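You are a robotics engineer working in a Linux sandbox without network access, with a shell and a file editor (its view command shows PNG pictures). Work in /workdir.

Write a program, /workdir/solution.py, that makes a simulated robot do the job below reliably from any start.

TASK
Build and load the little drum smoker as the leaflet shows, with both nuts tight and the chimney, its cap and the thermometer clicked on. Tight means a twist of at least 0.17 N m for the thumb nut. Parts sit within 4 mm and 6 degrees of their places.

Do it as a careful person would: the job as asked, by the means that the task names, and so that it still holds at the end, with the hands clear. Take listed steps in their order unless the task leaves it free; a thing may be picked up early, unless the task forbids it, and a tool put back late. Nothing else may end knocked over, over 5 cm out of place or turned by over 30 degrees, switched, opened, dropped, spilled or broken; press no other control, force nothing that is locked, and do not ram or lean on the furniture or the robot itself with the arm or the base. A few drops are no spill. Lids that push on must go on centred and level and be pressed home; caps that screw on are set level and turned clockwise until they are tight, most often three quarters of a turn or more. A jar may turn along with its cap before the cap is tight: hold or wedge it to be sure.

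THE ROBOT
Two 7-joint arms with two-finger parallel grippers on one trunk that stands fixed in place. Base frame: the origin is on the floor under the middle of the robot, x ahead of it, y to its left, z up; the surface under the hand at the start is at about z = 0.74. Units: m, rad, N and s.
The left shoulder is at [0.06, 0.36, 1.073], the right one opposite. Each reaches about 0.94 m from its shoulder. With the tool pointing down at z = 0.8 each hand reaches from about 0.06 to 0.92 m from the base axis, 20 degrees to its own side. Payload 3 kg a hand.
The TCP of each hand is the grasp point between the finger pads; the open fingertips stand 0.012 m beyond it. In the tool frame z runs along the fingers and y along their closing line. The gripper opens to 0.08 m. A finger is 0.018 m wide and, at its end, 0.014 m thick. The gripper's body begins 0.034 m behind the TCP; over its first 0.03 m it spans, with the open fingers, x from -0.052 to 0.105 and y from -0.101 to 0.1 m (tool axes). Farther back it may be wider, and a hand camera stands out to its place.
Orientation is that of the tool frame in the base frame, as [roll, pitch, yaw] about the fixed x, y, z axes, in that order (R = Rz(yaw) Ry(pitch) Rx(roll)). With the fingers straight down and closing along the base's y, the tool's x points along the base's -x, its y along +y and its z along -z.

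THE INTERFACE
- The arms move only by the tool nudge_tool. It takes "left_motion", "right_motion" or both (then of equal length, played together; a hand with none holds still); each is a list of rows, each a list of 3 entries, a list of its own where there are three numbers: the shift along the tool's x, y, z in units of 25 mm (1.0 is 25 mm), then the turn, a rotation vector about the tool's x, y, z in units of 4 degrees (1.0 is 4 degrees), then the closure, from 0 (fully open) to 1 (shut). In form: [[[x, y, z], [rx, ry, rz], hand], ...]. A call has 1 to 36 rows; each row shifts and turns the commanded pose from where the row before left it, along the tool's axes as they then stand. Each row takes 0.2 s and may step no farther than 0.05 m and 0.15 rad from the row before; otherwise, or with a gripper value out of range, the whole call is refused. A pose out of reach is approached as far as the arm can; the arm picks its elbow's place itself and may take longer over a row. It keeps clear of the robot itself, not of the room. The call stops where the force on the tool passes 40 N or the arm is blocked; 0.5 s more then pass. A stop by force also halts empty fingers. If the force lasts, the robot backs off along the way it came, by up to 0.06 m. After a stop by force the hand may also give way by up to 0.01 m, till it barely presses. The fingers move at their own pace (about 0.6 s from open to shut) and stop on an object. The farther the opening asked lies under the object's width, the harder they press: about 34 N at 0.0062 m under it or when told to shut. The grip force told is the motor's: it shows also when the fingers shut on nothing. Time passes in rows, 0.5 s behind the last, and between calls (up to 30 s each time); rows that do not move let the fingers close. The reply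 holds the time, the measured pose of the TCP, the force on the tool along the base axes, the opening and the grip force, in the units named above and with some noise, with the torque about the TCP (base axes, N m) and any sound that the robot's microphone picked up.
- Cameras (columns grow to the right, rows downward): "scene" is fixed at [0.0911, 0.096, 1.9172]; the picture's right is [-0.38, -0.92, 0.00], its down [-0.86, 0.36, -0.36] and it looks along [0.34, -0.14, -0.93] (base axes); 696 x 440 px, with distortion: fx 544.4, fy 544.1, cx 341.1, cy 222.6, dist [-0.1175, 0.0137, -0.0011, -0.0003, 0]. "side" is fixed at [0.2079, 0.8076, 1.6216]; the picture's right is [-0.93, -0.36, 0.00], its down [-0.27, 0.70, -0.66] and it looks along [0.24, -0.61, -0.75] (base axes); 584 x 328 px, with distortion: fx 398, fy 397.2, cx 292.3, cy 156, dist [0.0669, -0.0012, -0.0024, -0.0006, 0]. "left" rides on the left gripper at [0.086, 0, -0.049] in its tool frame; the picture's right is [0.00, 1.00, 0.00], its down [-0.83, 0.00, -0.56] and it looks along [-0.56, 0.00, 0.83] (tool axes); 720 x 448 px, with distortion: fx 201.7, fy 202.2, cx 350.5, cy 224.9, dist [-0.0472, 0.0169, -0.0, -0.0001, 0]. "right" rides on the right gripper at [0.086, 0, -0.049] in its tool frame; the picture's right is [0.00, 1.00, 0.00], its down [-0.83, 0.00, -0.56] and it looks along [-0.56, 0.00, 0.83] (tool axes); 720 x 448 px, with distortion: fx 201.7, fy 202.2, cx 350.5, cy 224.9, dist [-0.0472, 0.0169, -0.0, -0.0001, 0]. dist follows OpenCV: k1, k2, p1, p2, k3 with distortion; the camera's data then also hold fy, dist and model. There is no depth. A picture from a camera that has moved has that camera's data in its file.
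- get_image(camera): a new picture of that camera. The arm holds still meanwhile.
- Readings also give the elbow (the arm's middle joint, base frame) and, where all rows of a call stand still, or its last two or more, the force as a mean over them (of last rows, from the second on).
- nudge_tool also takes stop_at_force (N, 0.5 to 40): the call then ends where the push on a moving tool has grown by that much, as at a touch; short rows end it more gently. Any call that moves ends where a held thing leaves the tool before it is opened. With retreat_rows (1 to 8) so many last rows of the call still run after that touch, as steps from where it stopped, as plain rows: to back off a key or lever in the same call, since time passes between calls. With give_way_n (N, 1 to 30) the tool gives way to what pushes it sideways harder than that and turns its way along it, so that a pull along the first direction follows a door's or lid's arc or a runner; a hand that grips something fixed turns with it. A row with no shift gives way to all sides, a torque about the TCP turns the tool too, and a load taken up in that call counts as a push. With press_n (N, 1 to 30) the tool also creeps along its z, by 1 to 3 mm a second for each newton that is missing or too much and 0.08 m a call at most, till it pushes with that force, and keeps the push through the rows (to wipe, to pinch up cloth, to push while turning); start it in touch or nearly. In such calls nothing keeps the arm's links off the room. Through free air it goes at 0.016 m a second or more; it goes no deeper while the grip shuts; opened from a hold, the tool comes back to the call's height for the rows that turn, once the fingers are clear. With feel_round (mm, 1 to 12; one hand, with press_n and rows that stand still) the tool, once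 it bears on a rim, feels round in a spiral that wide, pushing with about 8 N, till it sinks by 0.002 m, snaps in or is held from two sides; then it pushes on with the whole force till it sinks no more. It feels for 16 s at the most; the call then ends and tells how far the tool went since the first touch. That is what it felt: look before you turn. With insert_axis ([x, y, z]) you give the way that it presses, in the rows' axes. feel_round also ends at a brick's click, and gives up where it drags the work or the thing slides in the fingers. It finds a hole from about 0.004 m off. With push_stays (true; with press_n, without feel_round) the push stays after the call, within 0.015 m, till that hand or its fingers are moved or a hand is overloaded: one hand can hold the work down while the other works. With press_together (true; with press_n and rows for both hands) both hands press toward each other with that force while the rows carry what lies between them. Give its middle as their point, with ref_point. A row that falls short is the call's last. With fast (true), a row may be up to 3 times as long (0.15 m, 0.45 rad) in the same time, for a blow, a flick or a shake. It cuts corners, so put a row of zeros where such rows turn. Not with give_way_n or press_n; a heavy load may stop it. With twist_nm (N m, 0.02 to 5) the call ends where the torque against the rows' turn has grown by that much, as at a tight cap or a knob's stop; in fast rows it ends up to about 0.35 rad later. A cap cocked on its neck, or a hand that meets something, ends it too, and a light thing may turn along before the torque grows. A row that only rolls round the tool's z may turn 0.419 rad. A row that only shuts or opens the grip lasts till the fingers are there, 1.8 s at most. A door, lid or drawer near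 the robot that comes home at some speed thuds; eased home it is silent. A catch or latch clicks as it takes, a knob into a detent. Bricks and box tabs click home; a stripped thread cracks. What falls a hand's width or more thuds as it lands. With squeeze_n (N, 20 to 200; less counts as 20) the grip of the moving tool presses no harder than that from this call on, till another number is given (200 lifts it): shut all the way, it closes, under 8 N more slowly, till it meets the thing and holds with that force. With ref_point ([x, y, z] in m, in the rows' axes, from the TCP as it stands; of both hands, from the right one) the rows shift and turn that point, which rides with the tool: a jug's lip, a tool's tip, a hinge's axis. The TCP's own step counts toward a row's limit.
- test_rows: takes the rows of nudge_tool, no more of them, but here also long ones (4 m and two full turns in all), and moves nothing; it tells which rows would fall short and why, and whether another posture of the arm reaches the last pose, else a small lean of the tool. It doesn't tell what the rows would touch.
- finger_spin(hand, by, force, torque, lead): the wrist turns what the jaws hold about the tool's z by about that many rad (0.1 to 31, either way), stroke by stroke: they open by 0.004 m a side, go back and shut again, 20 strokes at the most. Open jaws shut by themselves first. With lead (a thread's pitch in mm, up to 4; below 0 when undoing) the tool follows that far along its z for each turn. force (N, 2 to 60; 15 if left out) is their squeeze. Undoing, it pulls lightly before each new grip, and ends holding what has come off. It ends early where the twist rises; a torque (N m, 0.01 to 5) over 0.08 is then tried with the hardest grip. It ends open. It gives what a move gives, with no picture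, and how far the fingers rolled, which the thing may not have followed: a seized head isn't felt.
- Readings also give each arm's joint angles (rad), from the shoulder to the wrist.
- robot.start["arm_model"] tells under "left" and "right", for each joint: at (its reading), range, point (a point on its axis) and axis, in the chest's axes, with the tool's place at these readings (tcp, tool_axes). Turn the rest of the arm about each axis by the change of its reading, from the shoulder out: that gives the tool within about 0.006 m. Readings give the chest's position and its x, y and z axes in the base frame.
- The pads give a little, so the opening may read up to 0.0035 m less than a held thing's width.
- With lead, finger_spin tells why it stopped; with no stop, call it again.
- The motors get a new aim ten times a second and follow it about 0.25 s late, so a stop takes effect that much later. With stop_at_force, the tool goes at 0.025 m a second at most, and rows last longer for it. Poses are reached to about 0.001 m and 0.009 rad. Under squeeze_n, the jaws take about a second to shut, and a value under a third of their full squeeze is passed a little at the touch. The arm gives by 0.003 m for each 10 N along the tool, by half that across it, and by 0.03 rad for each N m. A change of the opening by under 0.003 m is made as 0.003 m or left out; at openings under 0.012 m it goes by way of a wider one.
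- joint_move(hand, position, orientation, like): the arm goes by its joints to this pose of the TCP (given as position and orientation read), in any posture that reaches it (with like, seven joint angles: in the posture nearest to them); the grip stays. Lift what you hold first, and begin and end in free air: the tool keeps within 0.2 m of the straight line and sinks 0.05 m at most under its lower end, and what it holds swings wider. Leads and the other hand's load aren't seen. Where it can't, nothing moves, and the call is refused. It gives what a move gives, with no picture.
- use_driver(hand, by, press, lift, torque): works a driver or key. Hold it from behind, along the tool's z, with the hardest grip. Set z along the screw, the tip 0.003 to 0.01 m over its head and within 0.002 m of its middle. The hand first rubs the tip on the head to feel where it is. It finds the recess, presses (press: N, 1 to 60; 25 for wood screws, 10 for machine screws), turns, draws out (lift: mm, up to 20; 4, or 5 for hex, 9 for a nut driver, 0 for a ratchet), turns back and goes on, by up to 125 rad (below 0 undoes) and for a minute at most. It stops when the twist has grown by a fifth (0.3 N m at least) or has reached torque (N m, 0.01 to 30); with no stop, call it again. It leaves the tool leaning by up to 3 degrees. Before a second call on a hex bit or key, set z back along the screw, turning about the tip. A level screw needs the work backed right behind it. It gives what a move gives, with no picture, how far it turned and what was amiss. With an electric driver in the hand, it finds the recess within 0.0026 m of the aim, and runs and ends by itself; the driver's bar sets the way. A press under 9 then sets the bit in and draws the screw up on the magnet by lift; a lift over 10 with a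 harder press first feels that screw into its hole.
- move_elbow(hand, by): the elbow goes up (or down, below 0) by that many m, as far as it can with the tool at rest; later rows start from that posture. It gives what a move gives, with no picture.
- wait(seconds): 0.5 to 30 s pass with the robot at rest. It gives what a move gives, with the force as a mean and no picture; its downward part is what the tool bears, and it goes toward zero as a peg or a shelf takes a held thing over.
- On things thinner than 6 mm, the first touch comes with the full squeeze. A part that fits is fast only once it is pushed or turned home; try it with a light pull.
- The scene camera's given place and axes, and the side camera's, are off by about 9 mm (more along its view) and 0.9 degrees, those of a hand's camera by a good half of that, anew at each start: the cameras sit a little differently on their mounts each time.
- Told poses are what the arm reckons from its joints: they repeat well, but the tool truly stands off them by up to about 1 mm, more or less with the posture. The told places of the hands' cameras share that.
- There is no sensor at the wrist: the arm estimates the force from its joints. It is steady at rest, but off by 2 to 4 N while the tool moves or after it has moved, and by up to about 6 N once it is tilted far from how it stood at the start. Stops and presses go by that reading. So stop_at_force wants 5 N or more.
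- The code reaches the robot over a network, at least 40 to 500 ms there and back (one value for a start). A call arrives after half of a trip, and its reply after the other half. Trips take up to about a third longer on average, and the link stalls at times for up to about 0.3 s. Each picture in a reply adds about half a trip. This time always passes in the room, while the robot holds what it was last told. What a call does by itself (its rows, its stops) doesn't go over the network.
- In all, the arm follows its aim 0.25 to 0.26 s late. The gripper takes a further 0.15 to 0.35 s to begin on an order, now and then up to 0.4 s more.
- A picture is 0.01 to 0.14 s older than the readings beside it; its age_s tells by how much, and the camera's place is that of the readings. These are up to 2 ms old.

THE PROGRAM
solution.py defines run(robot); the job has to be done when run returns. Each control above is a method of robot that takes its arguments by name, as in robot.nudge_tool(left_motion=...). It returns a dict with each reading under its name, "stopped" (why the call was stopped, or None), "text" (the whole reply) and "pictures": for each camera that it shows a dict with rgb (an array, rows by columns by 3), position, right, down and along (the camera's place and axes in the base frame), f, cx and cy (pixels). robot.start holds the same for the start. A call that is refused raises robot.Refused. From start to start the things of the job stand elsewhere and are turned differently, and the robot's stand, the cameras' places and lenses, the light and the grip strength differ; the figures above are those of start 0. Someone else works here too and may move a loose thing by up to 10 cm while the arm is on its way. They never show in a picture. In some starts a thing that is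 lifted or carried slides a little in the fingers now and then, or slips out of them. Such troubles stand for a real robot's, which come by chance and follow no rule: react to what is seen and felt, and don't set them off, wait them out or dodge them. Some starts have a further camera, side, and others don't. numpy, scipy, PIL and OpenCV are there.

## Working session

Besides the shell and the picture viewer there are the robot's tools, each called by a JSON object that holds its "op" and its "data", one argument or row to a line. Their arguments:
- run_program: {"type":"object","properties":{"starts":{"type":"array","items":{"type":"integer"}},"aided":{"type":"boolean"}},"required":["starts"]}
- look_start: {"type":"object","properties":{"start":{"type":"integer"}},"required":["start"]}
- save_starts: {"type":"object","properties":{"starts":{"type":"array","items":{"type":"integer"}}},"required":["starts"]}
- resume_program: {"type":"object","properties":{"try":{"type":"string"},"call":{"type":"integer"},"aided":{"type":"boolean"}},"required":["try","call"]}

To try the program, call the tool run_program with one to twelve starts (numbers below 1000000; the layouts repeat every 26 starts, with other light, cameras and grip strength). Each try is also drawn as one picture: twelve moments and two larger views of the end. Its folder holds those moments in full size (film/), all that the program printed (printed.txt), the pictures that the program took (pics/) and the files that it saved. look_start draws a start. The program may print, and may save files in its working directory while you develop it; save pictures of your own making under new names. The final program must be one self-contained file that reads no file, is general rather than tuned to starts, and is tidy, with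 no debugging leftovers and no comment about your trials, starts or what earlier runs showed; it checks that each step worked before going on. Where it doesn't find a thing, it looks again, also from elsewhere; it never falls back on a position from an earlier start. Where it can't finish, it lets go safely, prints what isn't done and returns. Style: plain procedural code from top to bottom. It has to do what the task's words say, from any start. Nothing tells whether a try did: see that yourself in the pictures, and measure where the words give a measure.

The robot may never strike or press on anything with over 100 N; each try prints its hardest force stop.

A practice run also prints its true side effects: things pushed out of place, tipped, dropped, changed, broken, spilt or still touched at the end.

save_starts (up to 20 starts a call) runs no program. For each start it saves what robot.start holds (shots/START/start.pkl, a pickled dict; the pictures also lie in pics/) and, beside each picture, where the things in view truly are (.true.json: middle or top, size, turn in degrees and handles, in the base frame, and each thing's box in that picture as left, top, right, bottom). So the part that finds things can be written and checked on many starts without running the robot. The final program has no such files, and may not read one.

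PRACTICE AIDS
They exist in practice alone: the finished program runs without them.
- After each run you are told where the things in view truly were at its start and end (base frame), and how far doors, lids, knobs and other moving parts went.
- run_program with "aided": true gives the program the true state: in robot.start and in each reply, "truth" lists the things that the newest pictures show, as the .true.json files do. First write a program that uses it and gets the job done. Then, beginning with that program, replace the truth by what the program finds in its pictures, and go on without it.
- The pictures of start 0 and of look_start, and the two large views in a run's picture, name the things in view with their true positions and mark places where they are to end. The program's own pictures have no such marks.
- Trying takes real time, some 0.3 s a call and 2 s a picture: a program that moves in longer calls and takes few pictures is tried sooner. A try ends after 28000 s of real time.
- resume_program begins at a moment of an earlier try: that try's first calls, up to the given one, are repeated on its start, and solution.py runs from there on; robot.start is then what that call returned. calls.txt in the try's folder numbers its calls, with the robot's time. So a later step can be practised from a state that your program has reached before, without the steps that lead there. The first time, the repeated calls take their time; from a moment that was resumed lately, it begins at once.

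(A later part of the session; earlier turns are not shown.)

```bash
cd /workdir; cat src/a_geom.py src/b_parts.py src/c_motion.py
```

```text
"""Builds and loads the little drum smoker. Lengths are in mm, angles in degrees, poses are 4 x 4 matrices."""
import itertools
from functools import lru_cache

import cv2
import numpy as np
from scipy import ndimage
from scipy.spatial import KDTree
from scipy.spatial.transform import Rotation

X, Y, Z = np.eye(3)


# ---------------------------------------------------------------- poses

def pose(place=(0, 0, 0), turn=(0, 0, 0)):
    """The pose with this place and this rotation vector."""
    T = np.eye(4)
    T[:3, :3] = Rotation.from_rotvec(np.array(turn, float), degrees=True).as_matrix()
    T[:3, 3] = place
    return T


def shift(x=0.0, y=0.0, z=0.0):
    return pose((x, y, z))


def spin(angle, axis=Z):
    return pose(turn=angle * axis)


def inv(T):
    return np.linalg.inv(T)


def apply(T, points):
    return np.asarray(points, float) @ T[:3, :3].T + T[:3, 3]


def unit(v):
    return v / np.maximum(np.linalg.norm(v, axis=-1, keepdims=True), 1e-9)


def rotvec(T):
    return Rotation.from_matrix(T[:3, :3]).as_rotvec(degrees=True)


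def nudged(T, step):
    """T shifted by step[:3] and turned about its own origin by step[3:], both in the outer axes."""
    out = pose(turn=step[3:]) @ T
    out[:3, 3] = T[:3, 3] + step[:3]
    return out


def apart(A, B):
    """The step that nudges pose A onto pose B."""
    return np.r_[B[:3, 3] - A[:3, 3], rotvec(B @ inv(A))]


def heading(v):
    return np.degrees(np.arctan2(v[1], v[0]))


def angle(a, b):
    return np.degrees(np.arccos(np.clip(unit(a) @ unit(b), -1, 1)))


def wrap(a, period=360):
    return (a + period / 2) % period - period / 2


# ---------------------------------------------------------------- solids

def lathe(profile, x=0.0, y=0.0):
    """A solid of revolution about an upright axis; the profile lists (radius, height)."""
    return dict(profile=np.array(profile, float), at=np.array([x, y, 0.0]))


def post(radius, low, high, x=0.0, y=0.0):
    return lathe([(0, low), (radius, low), (radius, high), (0, high)], x, y)


def tube(inner, outer, low, high, x=0.0, y=0.0):
    return lathe([(inner, low), (outer, low), (outer, high), (inner, high), (inner, low)], x, y)


def box(xs, ys, zs):
    return dict(low=np.min([xs, ys, zs], 1).astype(float), high=np.max([xs, ys, zs], 1).astype(float))


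def first_hit(solids, origins, rays, skip=0.8):
    """How far each ray runs, beyond skip, before it meets a solid, and which solid that is."""
    origins = np.broadcast_to(origins, rays.shape)
    rays = np.where(np.abs(rays) < 1e-9, 1e-9, rays)
    runs = []
    for solid in solids:
        if 'low' in solid:
            a, b = (solid['low'] - origins) / rays, (solid['high'] - origins) / rays
            near, far = np.minimum(a, b).max(1), np.maximum(a, b).min(1)
            runs.append(np.where((far > near + 1e-3) & (far > skip), np.maximum(near, skip), np.inf))
            continue
        (r0, z0), (r1, z1) = solid['profile'][:-1].T, solid['profile'][1:].T
        (px, py, pz), (dx, dy, dz) = (origins - solid['at']).T[..., None], rays.T[..., None]
        flat = z0 == z1
        slope = (r1 - r0) / np.where(flat, 1, z1 - z0)
        radius = r0 + slope * (pz - z0)
        a = dx * dx + dy * dy - (slope * dz) ** 2 + 1e-12
        b = px * dx + py * dy - radius * slope * dz
        root = b * b - a * (px * px + py * py - radius ** 2)
        t = (-b + np.sqrt(np.abs(root)) * np.array([-1, 1])[:, None, None]) / a
        t = np.where(flat, (z0 - pz) / dz, t)
        r, z = np.hypot(px + t * dx, py + t * dy), pz + t * dz
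        met = np.where(flat, (r - r0) * (r - r1) < 0, (root > 0) & ((z - z0) * (z - z1) < 0)) & (t > skip)
        runs.append(np.where(met, t, np.inf).min((0, 2)))
    return np.min(runs, 0), np.argmin(runs, 0)


def edges(solids, eye, step):
    """Points on the edges of the solids as seen from eye, their tangents, and which lie on an outline."""
    points, tangents, outline = [], [], []

    def line(a, b, is_outline):
        n = max(1, int(np.linalg.norm(b - a) / step))
        points.append(a + np.outer((np.arange(n) + 0.5) / n, b - a))
        tangents.append(np.tile(unit(b - a), (n, 1)))
        outline.append(np.full(n, is_outline))

    for solid in solids:
        if 'low' in solid:
            ends = solid['low'], solid['high']
            facing = eye < ends[0], eye > ends[1]
            for k, i, j in (0, 1, 2), (1, 2, 0), (2, 0, 1):
                for m, n in (0, 0), (0, 1), (1, 0), (1, 1):
                    if facing[m][i] or facing[n][j]:
                        a, b = ends[0].copy(), ends[1].copy()
                        a[i] = b[i] = ends[m][i]
                        a[j] = b[j] = ends[n][j]
                        line(a, b, facing[m][i] != facing[n][j])
            continue
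        profile, seen_from = solid['profile'], eye - solid['at']
        far, side = np.hypot(*seen_from[:2]) + 1e-9, np.arctan2(seen_from[1], seen_from[0])
        dr, dz = np.diff(profile, axis=0).T
        limit = dz * profile[:-1, 0] + dr * (seen_from[2] - profile[:-1, 1])
        for i, (r, z) in enumerate(profile[:-1]):
            if r > 0:
                n = max(10, int(2 * np.pi * r / step))
                phi = np.arange(n) * 2 * np.pi / n
                here, before = (dz[k] * far * np.cos(phi - side) > limit[k] for k in (i, i - 1))
                sharp = angle(np.r_[dr[i], dz[i]], np.r_[dr[i - 1], dz[i - 1]]) > 55
                shown = here | before if sharp else here != before
                phi, n = phi[shown], shown.sum()
                points.append(solid['at'] + np.c_[r * np.cos(phi), r * np.sin(phi), np.full(n, z)])
                tangents.append(np.c_[-np.sin(phi), np.cos(phi), np.zeros(n)])
                outline.append((here != before)[shown])
            if dz[i] > step / 2 and abs(limit[i]) < dz[i] * far:
                for phi in side + np.array([-1, 1]) * np.arccos(limit[i] / (dz[i] * far)):
                    out = np.array([np.cos(phi), np.sin(phi), 0])
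                    line(*(solid['at'] + out * r + Z * z for r, z in profile[i:i + 2]), True)
    return np.vstack(points), np.vstack(tangents), np.concatenate(outline)


def skin(solid, step):
    """Points all over the surface of a solid, at most step apart."""
    def spread(a, b):
        return np.linspace(a, b, int(np.linalg.norm(b - a) / step) + 2)

    if 'low' in solid:
        points = np.stack(np.meshgrid(*map(spread, solid['low'], solid['high'])), -1).reshape(-1, 3)
        return points[((points == solid['low']) | (points == solid['high'])).any(1)]
    rings = np.vstack([spread(a, b) for a, b in zip(solid['profile'], solid['profile'][1:])])
    turns = [spread(0, 2 * np.pi * r)[1:] / max(r, 1e-9) for r, _ in rings]
    return solid['at'] + np.vstack([np.c_[r * np.cos(phi), r * np.sin(phi), np.full(len(phi), z)]
                                    for (r, z), phi in zip(rings, turns)])


def distance(solids, points):
    """How near the nearest point comes to the solids."""
    least = np.inf
    for solid in solids:
        if 'low' in solid:
            beyond = np.maximum(solid['low'] - points, points - solid['high'])
            each = np.linalg.norm(np.maximum(beyond, 0), axis=1) + np.minimum(beyond.max(1), 0)
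        else:
            x, y, z = (points - solid['at']).T
            side, out = np.diff(solid['profile'], axis=0), np.c_[np.hypot(x, y), z][:, None] - solid['profile'][:-1]
            along = np.clip((out * side).sum(2) / (side * side).sum(1), 0, 1)
            each = np.linalg.norm(out - along[..., None] * side, axis=2)
        least = min(least, each.min(initial=np.inf))
    return least


def model(solids, step=4.0):
    """The solids with points on their surface and a ball around them."""
    cloud = np.vstack([skin(solid, step) for solid in solids])
    middle = (cloud.min(0) + cloud.max(0)) / 2
    return dict(solids=solids, cloud=cloud, middle=middle, radius=np.linalg.norm(cloud - middle, axis=1).max())


# ---------------------------------------------------------------- the kit
# Most parts have their origin in the middle of their foot. On the smoker, x runs toward the right ear.

def both(make):
    return [make(-1), make(1)]


def ears(start, low):
    return both(lambda s: box((s * start, s * 132), (-15, 15), (low, low + 3)))


def saddle(s, y):
    xs = s * 54, s * 66
    return [box(xs, (y - 7.4, y + 7.4), (94.5, 97))] + both(lambda t: box(xs, (y + t * 7.4, y + t * 9.7), (94.5, 106)))


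PEGS = (42, 0), (0, 42), (-42, 0), (0, -42)
MAT_THICKNESS = 12
SHAPES = {
    'base': [lathe([(0, 24), (71.5, 24), (71.5, 67), (80, 67), (80, 70), (69, 70), (69, 28), (0, 28)])]
    + ears(79, 67) + both(lambda s: post(2.8, 70, 87.5, s * 116)),
    'basket': [lathe([(0, 0), (66, 0), (66, 20), (64, 20), (64, 3), (18, 3), (18, 11), (15.5, 11), (15.5, 3), (0, 3)])]
    + [lathe([(0, 3), (3.7, 3), (3.7, 14), (1.2, 21), (0, 21)], *at) for at in PEGS],
    'briquette': [lathe([(6.6, 0), (14.7, 0), (16.3, 1.6), (16.3, 33), (13.9, 34.6), (6.6, 34.6), (6.6, 0)])],
    'chunk': [lathe([(0, 0), (12.7, 0), (13.9, 1.2), (13.9, 37.2), (12, 38.4), (0, 38.4)])],
    'drum': [tube(72.5, 75, 0, 120)] + ears(74, 0) + both(lambda s: post(4, 2.9, 3.05, s * 116))
    + [solid for s in (-1, 1) for y in (-24, 24) for solid in saddle(s, y)],
    'nut': [lathe([(0, 0), (7.6, 0), (7.6, 8.5), (11.3, 8.5), (12.4, 9.6), (12.4, 21.2), (10, 22.7), (0, 22.7)])],
    'rod': [post(5, -65, 65)],
    'hanger': [lathe([(0, -85), (5, -83.7), (8.7, -80), (10, -74.7), (10, -22.7), (8.7, -17.7), (5, -13.7), (0, -12.4)]),
               box((-5.9, 5.9), (-6.7, 6.7), (1.8, 17.3)), box((-5.7, 5.7), (-32.7, 32.7), (0, 1.8))]
    + both(lambda s: box((-5.7, 5.7), (s * 30, s * 32.7), (-4.5, 0))),
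    'lid': [lathe([(0, 0), (79.5, 0), (79.5, 10), (75, 12), (75, 30), (68, 38), (6, 38), (6, 49), (13, 49), (13, 66),
                   (0, 66)]), tube(3, 8, 38, 58, -46), post(12, 38, 48, 45)],
    'thermometer': [lathe([(0, 0), (0.6, 0), (2.4, 3.8), (2.4, 19), (5.1, 19), (5.1, 26), (16.6, 26), (17.8, 27.2),
                           (17.8, 37.2), (16, 38.4), (0, 38.4)])],
    'chimney': [lathe([(13.5, 0), (14.6, 0), (14.6, 46.9), (12.9, 48), (11.8, 48), (11.8, 1.1), (13.5, 0)])],
    'cap': [lathe([(0, 0), (18.1, 0), (18.1, 13.3), (16, 14.7), (13.5, 17), (10, 18.4), (5, 19.5), (0, 20)])],
    'rack': both(lambda s: box((s * 19.7, s * 28.2), (-94.5, 94.5), (88, 97.5)))
    + both(lambda s: box((-28.2, 28.2), (s * 85, s * 94.5), (0, 88))),
    'rests': both(lambda s: box((s * 46, s * 54), (-10, 10), (0, 16))),
    'block': [box((-14, 14), (-14, 14), (0, 23.5))],
    'mat': [box((-448.5, 448.5), (-176.5, 176.5), (-MAT_THICKNESS, 0))],
    'leaflet': [box((-204, 204), (0, 1), (0, 292))],
}
MODELS = {kind: model(solids, 12 if kind in ('mat', 'leaflet') else 4) for kind, solids in SHAPES.items()}
# Colours are log(red / green), log(blue / green) and log brightness, each less that of the mat.
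STEEL, BLACK, WOOD, RED = (0.12, 0.17, 0.25), (0.15, 0.15, -1.05), (0.37, -0.25, 0.05), (0.9, -0.05, -1.0)
COLOURS = dict(basket=STEEL, rod=STEEL, chimney=STEEL, thermometer=STEEL, briquette=BLACK, lid=BLACK,
               drum=RED, hanger=RED, chunk=(0.36, -0.15, -0.85), nut=(0.35, -1.0, -0.5), cap=(0.7, -0.47, -0.2))
PALM = [box((-19, 19), (-101, 101), (-34.4, -100)), box((-28, 36), (-98, 98), (-42, -100)),
        box((-52, 0), (-19, 19), (-42.7, -100))]
WRIST = model([box((86, 100), (-14, 14), (-46.5, -100)), box((72, 105), (-14, 14), (-53, -100)),
               box((36, 110), (-14, 14), (-61, -100)), box((-48, 48), (-48, 48), (-100, -300))], 25)


@lru_cache(None)
def jaws(width):
    """The gripper, opened to this width, in the tool's axes."""
    steps = (9.5, 14, (12.3, -4)), (12, 20, (-4, -14)), (14, 26, (-14, -24)), (15, 32, (-24, -35))
    return model(PALM + [box((-half, half), (s * width / 2, s * (width / 2 + out)), zs)
                         for half, out, zs in steps for s in (-1, 1)], 15)


def thing(kind, T):
    return dict(MODELS[kind], kind=kind, pose=T)


def centre(part):
    return apply(part['pose'], part['middle'])


def lean(T):
    return angle(T[:3, 2], Z)


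# ---------------------------------------------------------------- moving

HANDS = 'left', 'right'
SHOULDER = dict(left=np.array([60, 360, 1073]), right=np.array([60, -360, 1073]))
MID_YAW = dict(left=-45, right=45)
DOWN = spin(180, Y)
CAMERA = pose((86.15, 0, -48.65), -34.2 * Y) @ spin(90)

now = {}
bias = dict(left=np.zeros(6), right=np.zeros(6))
opening = dict(left=80, right=80)
sounds = []


class Trouble(Exception):
    """A step did not go as planned."""


def call(control, **arguments):
    try:
        now['reading'] = reply = getattr(now['robot'], control)(**arguments)
    except now['robot'].Refused as refusal:
        raise Trouble(f'the robot refused: {refusal}')
    if reply.get('heard'):
        sounds.append(str(reply['heard']))
    return reply


def told_tool(hand):
    T = shift(*np.multiply(now['reading'][hand + '_position'], 1000))
    T[:3, :3] = Rotation.from_euler('xyz', now['reading'][hand + '_orientation']).as_matrix()
    return T


def tool(hand):
    return nudged(told_tool(hand), bias[hand])


def gap(hand):
    return 1000 * now['reading'][hand + '_finger_gap']


def pointing(place, yaw=0.0, pitch=0.0):
    """The tool pointing down. At yaw 0 its camera is on the robot's side; pitch lowers the camera."""
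    return pose(place, yaw * Z) @ spin(-pitch, Y) @ DOWN


def raised(T, height):
    return shift(z=height) @ T


def wrist_yaw(hand, T):
    """The yaw of the tool, counted within the range that the last joint has at this place."""
    _, _, z, w = Rotation.from_matrix((T @ DOWN)[:3, :3]).as_quat()
    middle = heading(T[:3, 3] - SHOULDER[hand]) + MID_YAW[hand]
    return middle + wrap(2 * heading((w, z)) - middle)


def way(hand, start, goals, step, turn):
    """The poses on straight lines through the goals, at most step and turn apart."""
    poses = []
    for goal in goals:
        yaw = wrist_yaw(hand, goal) - wrist_yaw(hand, start)
        yaw = wrap(yaw) if abs(wrap(yaw)) < 25 else yaw
        lean = rotvec(spin(-yaw) @ goal @ inv(start))
        move = goal[:3, 3] - start[:3, 3]
        n = int(max(np.linalg.norm(move) / step, np.hypot(yaw, np.linalg.norm(lean)) / turn) + 1)
        for part in np.arange(1, n + 1) / n:
            T = spin(part * yaw) @ pose(turn=part * lean) @ start
            T[:3, 3] = start[:3, 3] + part * move
            poses.append(T)
        start = goal
    return poses


def rows(hand, poses, start=None):
    steps = [inv(a) @ b for a, b in zip([tool(hand) if start is None else start] + poses, poses)]
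    return [[(T[:3, 3] / 25).tolist(), (rotvec(T) / 4).tolist(), 1 - opening[hand] / 80] for T in steps]


def play(hand, poses, **options):
    """Runs the tool through the poses and tells whether something stopped it."""
    motion = rows(hand, poses)
    for first in range(0, len(motion), 36):
        if call('nudge_tool', **{hand + '_motion': motion[first:first + 36]}, **options)['stopped']:
            return True
    return False


def miss(hand, goal):
    step = apart(tool(hand), goal)
    return np.linalg.norm(step[:3]) + np.linalg.norm(step[3:])


def move(hand, *goals, step=45, turn=8, within=6.0, **options):
    if play(hand, way(hand, tool(hand), goals, step, turn), **options):
        raise Trouble(f'the {hand} hand was stopped on its way')
    for _ in range(2):
        if within < miss(hand, goals[-1]) < 25:
            play(hand, way(hand, tool(hand), goals[-1:], 10, 3))
    if miss(hand, goals[-1]) > max(within, 6):
        raise Trouble(f'the {hand} hand fell short')


def feel(hand, *goals, step=3, force=6):
    """Goes slowly through the goals and tells whether it touched something."""
    return play(hand, way(hand, tool(hand), goals, step, 2), stop_at_force=force)


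def press(hand, force, **options):
    """Pushes straight down with this force."""
    play(hand, [tool(hand)] * 5, press_n=force, insert_axis=(-tool(hand)[2, :3]).tolist(), **options)


def reaches(hand, *goals):
    poses = way(hand, tool(hand), goals, 250, 45)
    try:
        reply = now['robot'].test_rows(**{hand + '_motion': rows(hand, poses)})
    except now['robot'].Refused:
        return False
    return not any('fall short' in name for name in reply)
```

```bash
cd /workdir; cat src/d_see.py src/e_calib.py src/f_find.py
```

```text
# ---------------------------------------------------------------- pictures

CONTRAST = np.array([(0.5, 2, 0), (0.5, -2, -2), (0.5, 0, 2)])
mount = dict(left=np.eye(4), right=np.eye(4))
fixed = {}


def make_view(hand, picture):
    told = shift(*np.multiply(picture['position'], 1000))
    told[:3, :3] = Rotation.from_matrix(np.c_[picture['right'], picture['down'], picture['along']]).as_matrix()
    view = dict(hand=hand, tool=told @ inv(CAMERA), gap=gap(hand), image=np.float32(picture['rgb']),
                focal=np.array([picture['f'], picture['fy']]), centre=np.array([picture['cx'], picture['cy']]),
                dist=picture['dist'][:4])
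    view.update(grain=grain(view['image']), masks={})
    bias[hand] = apart(told_tool(hand), view['tool'])
    return view


def look(hand):
    return make_view(hand, now['robot'].get_image(camera=hand)['pictures'][hand])


def grain(image):
    """For each pixel the direction of its edge, as the cosine and sine of twice its angle; weak edges count less."""
    smooth = cv2.GaussianBlur(np.sqrt(image + 6), (0, 0), 0.8)
    gx, gy = (cv2.Sobel(smooth, -1, *order) for order in ((1, 0), (0, 1)))
    xx, yy, xy = (product.sum(2) for product in (gx * gx, gy * gy, gx * gy))
    return np.dstack([xx - yy, 2 * xy]) / (xx + yy + 4 * np.median(xx + yy) + 6)[..., None]


def tint(colours):
    logs = np.log(colours + 12)
    return np.concatenate([logs[..., [0, 2]] - logs[..., [1]], logs.mean(-1, keepdims=True)], -1)


def likeness(colour, tints, slack=(0.16, 0.18, 0.55)):
    return np.exp(-(((tints - fixed['mat tint'] - colour) / slack) ** 2).sum(-1))


def mask(view, colour):
    """How like this colour each pixel is, in light or shade."""
    if colour not in view['masks']:
        tints = tint(cv2.GaussianBlur(view['image'], (0, 0), 0.7))
        view['masks'][colour] = np.float32(likeness(colour, tints, (0.13, 0.16, 1.1)))
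    return view['masks'][colour]


def camera(view):
    return view['tool'] @ mount[view['hand']] @ CAMERA


def project(view, points):
    x, y, z = np.moveaxis(apply(inv(camera(view)), points), -1, 0)
    x, y = np.clip([x, y] / np.maximum(z, 1e-3), -2.5, 2.5)
    k1, k2, p1, p2 = view['dist']
    r = x * x + y * y
    scale = 1 + k1 * r + k2 * r * r + 2 * (p1 * y + p2 * x)
    return np.stack([x * scale + p2 * r, y * scale + p1 * r], -1) * view['focal'] + view['centre']


def sample(image, pixels):
    pixels = np.float32(pixels)
    flat = pixels.reshape(-1, 2)
    padded = np.resize(flat, (len(flat) // 1000 + 1, 1000, 2))
    values = cv2.remap(image, padded, None, cv2.INTER_LINEAR)
    return values.reshape(padded.size // 2, -1)[:len(flat)].reshape(*pixels.shape[:-1], -1)


def in_picture(view, pixels):
    return ((pixels > 4) & (pixels < np.array(view['image'].shape[1::-1]) - 5)).all(-1)


def in_sight(view, points, things):
    """Which points the camera sees past its own hand and the things."""
    eye = camera(view)[:3, 3]
    seen = in_picture(view, project(view, points))
    rays, lengths = unit(eye - points), np.linalg.norm(eye - points, axis=1)
    for other in [dict(jaws(round(view['gap'])), pose=view['tool'])] + things:
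        near = seen & (np.linalg.norm(np.cross(centre(other) - points, rays), axis=1) < other['radius'])
        if near.any():
            T = inv(other['pose'])
            seen[near] = first_hit(other['solids'], apply(T, points[near]), rays[near] @ T[:3, :3].T)[0] > lengths[near]
    return seen


def seen_edges(part, view, others, spacing=3.0):
    """The part's edges that show in the view, about spacing pixels apart: points, tangents, outline marks."""
    eye = apply(inv(part['pose']), camera(view)[:3, 3])
    step = max(spacing * np.linalg.norm(eye) / view['focal'][0], part['radius'] / 25)
    points, tangents, outline = edges(part['solids'], eye, step)
    seen = in_sight(view, apply(part['pose'], points), others + [part])
    return points[seen], tangents[seen], outline[seen]


def normals(view, points, tangents):
    pixels = project(view, points)
    along = unit(project(view, points + 0.1 * tangents) - pixels)
    return pixels, along[..., ::-1] * (-1, 1)


def edge_support(view, points, tangents, shifts):
    """For each shift of the points, how well the picture's edges run along them, as a sum over the points."""
    across = normals(view, points, tangents)[1]
    wanted = np.c_[across[:, 0] ** 2 - across[:, 1] ** 2, 2 * across.prod(1)]
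    return (sample(view['grain'], project(view, points + shifts[:, None])) * wanted).sum((1, 2))


def colour_support(view, points, tangents, shifts, middle, colour):
    """For each shift of an outline, how much more the colour shows just inside it than just outside, as a sum."""
    pixels, across = normals(view, points, tangents)
    out = 2 * across * np.sign((across * (pixels - project(view, middle))).sum(1, keepdims=True))
    pixels = project(view, points + shifts[:, None])
    return (sample(mask(view, colour), pixels - out) - sample(mask(view, colour), pixels + out)).sum((1, 2))


def edge_offsets(view, points, tangents, reach):
    """Rows for a least-squares fit: pixels per mm of each point, pixels to the nearest edge, and a weight."""
    pixels, across = normals(view, points, tangents)
    offsets = np.arange(-reach - 1.5, reach + 1.6, 0.5)
    line = pixels[:, None] + offsets[:, None] * across[:, None]
    colours = sum(sample(view['image'], line + side * across[:, None, ::-1] * (-1, 1)) for side in (-1.2, 0, 1.2)) / 3
    colours = colours @ CONTRAST
    slope = np.linalg.norm(colours[:, 4:] - colours[:, :-4] + colours[:, 3:-1] - colours[:, 1:-3], axis=2) / 3
    before, here, after, offsets = slope[:, :-2], slope[:, 1:-1], slope[:, 2:], offsets[3:-3]
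    merit = ((here >= after) & (here > before)) * np.sqrt(here) * np.exp(-1.5 * (offsets / reach) ** 2)
    best = np.arange(len(points)), merit.argmax(1)
    found = offsets[best[1]] + ((before - after) / np.minimum(before - 2 * here + after, -1e-6))[best].clip(-2, 2) / 4
    rates = np.stack([((project(view, points + 0.01 * e) - pixels) * across).sum(1) * 100 for e in (X, Y, Z)], 1)
    return rates, found, (merit[best] > 0) * np.clip(here[best] / 15, 0, 1) ** 2


def pose_rates(rates, points, T):
    """Pixels per step of the pose T that carries the points."""
    return np.c_[rates, np.radians(np.cross(points - T[:3, 3], rates))]


def robust_step(rates, offsets, weights, reach, drift, leeway):
    """The step that best explains the offsets, while drift plus step stays within about leeway."""
    step, stiffness = np.zeros(len(drift)), 2 / np.square(leeway)
    for _ in range(5):
        trust = weights / (1 + (3 * (offsets - rates @ step) / reach) ** 2) ** 2
        step = np.linalg.solve(rates.T @ (rates * trust[:, None]) + np.diag(stiffness),
                               rates.T @ (trust * offsets) - stiffness * drift)
    return step


def grid(half, step, heights=(0,)):
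    line = np.arange(-half, half + step / 2, step)
    return np.stack(np.meshgrid(line, line, heights), -1).reshape(-1, 3)


def scan(part, views, others, shifts):
    """The share of the part's edges that the views bear out, for each shift of the part."""
    total, count = np.zeros(len(shifts)), 15
    for view in views:
        points, tangents, outline = seen_edges(part, view, others, 5)
        points, tangents = apply(part['pose'], points), tangents @ part['pose'][:3, :3].T
        count += len(points)
        if len(points):
            total += edge_support(view, points, tangents, shifts)
        if outline.any() and part['kind'] in COLOURS:
            total += 0.7 * colour_support(view, points[outline], tangents[outline], shifts, centre(part),
                                          COLOURS[part['kind']])
    return total / count


def slide(part, views, others, shifts):
    """The part, moved by the shift that the views bear out best."""
    support = scan(part, views, others, shifts)
    return dict(part, pose=shift(*shifts[support.argmax()]) @ part['pose'], support=support.max())


def fit(part, views, others, leeway, reaches=(4, 3, 2, 1.5)):
    """The part, moved so that its edges lie on those in the views; leeway is in mm and degrees."""
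    T = part['pose']
    for reach in reaches:
        found = []
        for view in views:
            points, tangents, _ = seen_edges(dict(part, pose=T), view, others)
            if len(points):
                points = apply(T, points)
                rates, offsets, weights = edge_offsets(view, points, tangents @ T[:3, :3].T, reach)
                found.append((pose_rates(rates, points, T), offsets, weights))
        if found:
            T = nudged(T, robust_step(*map(np.concatenate, zip(*found)), reach, apart(part['pose'], T), leeway))
    part = dict(part, pose=T)
    return dict(part, support=scan(part, views, others, np.zeros((1, 3)))[0])


def best(parts):
    return max(parts, key=lambda part: part['support'])


def track(part, views, others, shifts, leeway, guesses=(), margin=0.08):
    """The part near its expected pose, unless it matches better by the margin after a shift of it or of a guess."""
    kept = fit(part, views, others, np.minimum(leeway, 0.4), (2, 1.5))
    moved = best([slide(start, views, others, shifts) for start in [part, *guesses]])
    moved = fit(moved, views, others, leeway, (3, 2, 1.5))
    return moved if moved['support'] > kept['support'] + margin else kept


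# ---------------------------------------------------------------- where the hand cameras truly sit

def fingertip_edges(width):
    """Points and tangents of the edges that the open fingertips show to their camera, in the tool's axes."""
    lines = np.array([[(10.3, 2, 8.2), (10.3, 11.6, 8.2)], [(10.3, 8.2, -4.6), (10.3, 8.2, 6.2)],
                      [(10.3, 13.1, -4.6), (10.3, 13.1, 6.2)], [(-6.5, 1.5, -6.6), (-6.5, 5.8, -6.6)],
                      [(-4.5, 7.3, -6.6), (8.3, 7.3, -6.6)]]) + Y * width / 2
    starts, ends = np.vstack([lines, lines * (1, -1, 1)]).transpose(1, 0, 2)
    points = np.linspace(starts, ends, 8).reshape(-1, 3)
    return points, np.tile(unit(ends - starts), (8, 1))


def mount_rates(rates, points, view):
    """Pixels per step of the camera's mount."""
    world = -pose_rates(rates, points, view['tool'] @ mount[view['hand']])
    return world @ np.kron(np.eye(2), view['tool'][:3, :3])


def calibrate(hand, views, parts):
    """Sets the camera's mount so that the fingertips and the parts look right in all views; returns the parts."""
    blend = np.mean([view['image'] for view in views], 0)
    fingers = dict(views[0], tool=np.eye(4), image=blend, grain=grain(blend))
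    tips, tip_tangents = fingertip_edges(np.mean([view['gap'] for view in views]))
    if np.allclose(mount[hand], np.eye(4)):
        shifts = grid(14, 1, np.arange(-14, 15))
        mount[hand] = shift(*-shifts[edge_support(fingers, tips, tip_tangents, shifts).argmax()])
        parts = [slide(part, views[:3], [], grid(21, 3, np.arange(-21, 22, 3))) for part in parts]
    first = [part['pose'] for part in parts]
    leeway = np.r_[10, 10, 10, 1, 1, 1, np.tile((20, 20, 20, 1, 1, 5), len(parts))]
    for reach in 4, 3, 3, 2, 2, 1.5:
        rates, offsets, weights = edge_offsets(fingers, tips, tip_tangents, reach)
        found = [(np.c_[mount_rates(rates, tips, fingers), np.zeros((len(tips), 6 * len(parts)))], offsets, 3 * weights)]
        for view in views:
            for k, part in enumerate(parts):
                points, tangents, _ = seen_edges(part, view, parts[:k] + parts[k + 1:])
                if len(points):
                    points = apply(part['pose'], points)
                    rates, offsets, weights = edge_offsets(view, points, tangents @ part['pose'][:3, :3].T, reach)
                    own = np.kron(np.eye(len(parts))[k], pose_rates(rates, points, part['pose']))
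                    found.append((np.c_[mount_rates(rates, points, view), own], offsets, weights))
        drift = np.concatenate([apart(np.eye(4), mount[hand])] + [apart(T, p['pose']) for T, p in zip(first, parts)])
        steps = robust_step(*map(np.concatenate, zip(*found)), reach, drift, leeway).reshape(-1, 6)
        mount[hand] = nudged(mount[hand], steps[0])
        parts = [dict(part, pose=nudged(part['pose'], step)) for part, step in zip(parts, steps[1:])]
    return parts


# ---------------------------------------------------------------- finding things

# Per kind: the heights and the radius of the patch that shows it, the tilts it can rest at, its period in yaw.
LOOKS = dict(drum=((10,), 60, (0, 8), 180), lid=((20,), 60, (0, 7), 360), basket=((5,), 50, (0, 7), 90),
             briquette=((10,), 10, (0, 90), 0), chunk=((10,), 8, (0, 90), 0), chimney=((12, 42), 9, (90, 0), 0),
             nut=((12,), 7, (0, 90, 180), 0), cap=((8,), 10, (0, 180), 0), rod=((12,), 3, (90,), 0),
             thermometer=((31, 15), 10, (0, 57, 90, 180), 0), hanger=((10,), 9, (93,), 0))
SURE = 0.55
world = []


def obstacles(*but):
    return [part for part in world if not any(part is other for other in but)]


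def mat_level():
    return fixed['level']


def ground(points, margin=0):
    """The height of the mat or the table under the points; margin widens the mat."""
    on_mat = (np.abs(apply(inv(fixed['mat']['pose']), points)[..., :2]) < SHAPES['mat'][0]['high'][:2] + margin).all(-1)
    return mat_level() - MAT_THICKNESS * ~on_mat


def behind_leaflet(points, margin):
    x, y, _ = apply(inv(fixed['leaflet']['pose']), points).T
    return (np.abs(x) < 204 + 5 * margin) & (y > -margin)


def best_views(views, place, others, count=5):
    """The nearest views that show this place."""
    probes = place + grid(10, 10)
    ranked = sorted(views, key=lambda view: np.linalg.norm(camera(view)[:3, 3] - place))
    return [view for view in ranked if in_sight(view, probes, others).mean() > 0.4][:count]


def tints(views, points, others=()):
    """The colour at each point, as the median over the views; a point inside a part shows that part from all sides."""
    layers = []
    for view in views:
        rays = unit(points - camera(view)[:3, 3])
        useful = in_sight(view, points, list(others)) & (rays[:, 2] < -0.6)
        if others:
            useful &= in_sight(view, points + 90 * rays, [fixed['leaflet']])
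        layers.append(np.where(useful[:, None], tint(sample(view['image'], project(view, points))), 9))
    layers = np.sort(layers, 0)
    middle = np.maximum((layers < 9).sum(0) - 1, 0)[None]
    return (np.take_along_axis(layers, middle // 2, 0) + np.take_along_axis(layers, -(-middle // 2), 0))[0] / 2


def patches(kind, views, others, around, half, count):
    """Places near around where something unknown shows; those with this kind's colour come first."""
    heights, radius = LOOKS[kind][:2]
    step = 4 if radius < 20 else 10
    places = grid(half, step) + (*around[:2], mat_level())
    x, y, _ = apply(inv(fixed['mat']['pose']), places).T
    free = (np.abs(x) < 660) & (y > -205) & (y < 300)
    taken = np.vstack([apply(other['pose'], other['cloud']) for other in others
                       if other['kind'] not in ('leaflet', 'block', 'rests')])
    free[free] = KDTree(taken[:, :2]).query(places[free, :2], distance_upper_bound=5)[0] > 5
    merits = []
    for height in heights:
        merit = 1.0 * (free & ~behind_leaflet(places + height * Z, 12))
        for hiding in [], others:
            if (merit > 0.1).any():
                seen = tints(views, places[merit > 0.1] + height * Z, hiding)
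                plain = likeness((0, 0, 0), seen, (0.12, 0.16, 0.45)) + likeness(WOOD, seen, (0.2, 0.2, 0.9))
                merit[merit > 0.1] = likeness(COLOURS[kind], seen) + 0.3 * (plain < 0.4) * (seen[:, 0] < 9)
        merits.append(ndimage.gaussian_filter(merit.reshape(-1, int(len(merit) ** 0.5)), radius / step / 1.5))
    merit, found = np.max(merits, 0).ravel(), []
    while len(found) < count and merit.max() > 0.1:
        found.append(places[merit.argmax()] + heights[0] * Z)
        merit[np.linalg.norm((places - found[-1])[:, :2], axis=1) < radius + 14] = 0
    return found


def resting(kind, place, tilt, yaw):
    """The part as it would rest on the mat with its middle over this place."""
    T = spin(yaw) @ spin(tilt, Y)
    x, y, _ = place - apply(T, MODELS[kind]['middle'])
    return thing(kind, shift(x, y, mat_level() - apply(T, MODELS[kind]['cloud'])[:, 2].min()) @ T)


def turn_to_match(part, views, others, period):
    """The part, turned about its axis to where its ears, pegs or sockets show."""
    body, details = dict(part, solids=part['solids'][:1]), dict(part, solids=part['solids'][1:])
    yaws = np.arange(0, period, 250 / part['radius'])
    support = [scan(dict(details, pose=part['pose'] @ spin(yaw)), views, others + [body], np.zeros((1, 3))) for yaw in yaws]
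    return dict(part, pose=part['pose'] @ spin(yaws[np.argmax(support)]))


def identify(kind, place, views, others):
    """The best match for a part of this kind near the place."""
    radius, tilts, period = LOOKS[kind][1:]
    views = best_views(views, place, others)
    if period:
        shifts = grid(40, 4, (0, -6, -MAT_THICKNESS))
        bodies = [dict(resting(kind, place, tilt, yaw), solids=SHAPES[kind][:1])
                  for tilt in tilts for yaw in range(0, 360, 45 if tilt else 360)]
        body = fit(best([slide(body, views, others, shifts) for body in bodies]), views, others, (5, 5, 5, 4, 4, 0.01))
        part = turn_to_match(thing(kind, body['pose']), views, others, period)
        return fit(part, views, others, (5, 5, 5, 3, 3, 5))
    levels = np.arange(ground(place, -15), ground(place, 15) + 1, 4) - mat_level()
    shifts = grid(12, 3, np.r_[levels, {'thermometer': [6], 'rod': [9.5]}.get(kind, [])])
    along = {'rod': (-50, -25, 0, 25, 50), 'hanger': (-10, 15, 40)}.get(kind, (0,))
    span = 180 if kind in ('briquette', 'chunk', 'chimney', 'rod') else 360
    if len(levels) > 1 and span == 180 and kind != 'rod':
        tilts += (70, 110)
    matches = []
    for tilt in tilts:
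        yaws = np.arange(0, span, 15 if tilt % 180 else span) + heading(fixed['mat']['pose'][:3, 0])
        starts = [resting(kind, place, tilt, yaw) for yaw in yaws]
        part = best([slide(start, views, others, np.vstack([shifts + start['pose'][:3, 2] * d for d in along]))
                     for start in starts])
        matches.append(settle(part, views, others))
        if matches[-1]['support'] > 0.62:
            break
    return best(matches)


def play_at_rest(part, rise):
    """The leeway for fitting a part that rests on a level surface, whose height is known to within rise."""
    period = LOOKS[part['kind']][-1]
    at_edge = ground(centre(part), -20) != ground(centre(part), 20)
    tilt = 5 if at_edge else 1 if period else 0.3
    return 5, 5, 2 if at_edge else rise, tilt, tilt, 10 if period or 20 < lean(part['pose']) < 160 else 0.01


def settle(part, views, others):
    return fit(part, views, others, play_at_rest(part, 0.05 if part['kind'] == 'rod' else 2), (3, 2, 2, 1.5))


def discounted(part):
    """The match, trusted less where the leaflet's drawings may have made it."""
    points = apply(part['pose'], part['cloud'])
    return dict(part, support=part['support'] - 0.12 * behind_leaflet(points, 25).any() - behind_leaflet(points, -3).any())


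def find(kind, views, others, count=1, around=None, half=680):
    """Up to count parts of this kind that show in the views."""
    around = fixed['mat']['pose'][:3, 3] if around is None else around
    found = []
    for place in patches(kind, views, others, around, half, count + 9):
        sure = [part for part in found if part['support'] > SURE]
        if all(distance(part['solids'], apply(inv(part['pose']), [place])) > 16 for part in sure):
            found.append(discounted(identify(kind, place, views, others + sure)))
            if sum(part['support'] > SURE for part in found) == count:
                break
    return sorted(found, key=lambda part: -part['support'])


def hunt(kind, guess, views, half, yaws=(0,)):
    """The fixture of this kind, looked for within half of the guessed pose."""
    if kind != 'mat':
        views = best_views(views, apply(guess, MODELS[kind]['middle']), [], 4)
    tile = min(half, 40)
    starts = [thing(kind, nudged(guess, np.r_[at, yaw * Z])) for at in grid(half - tile, 2 * tile) for yaw in yaws]
    part = best([slide(part, views, obstacles(), grid(tile, min(4, tile / 3))) for part in starts])
    return fit(part, views, obstacles(), (20, 20, 2, 0.3, 0.3, 5))
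```

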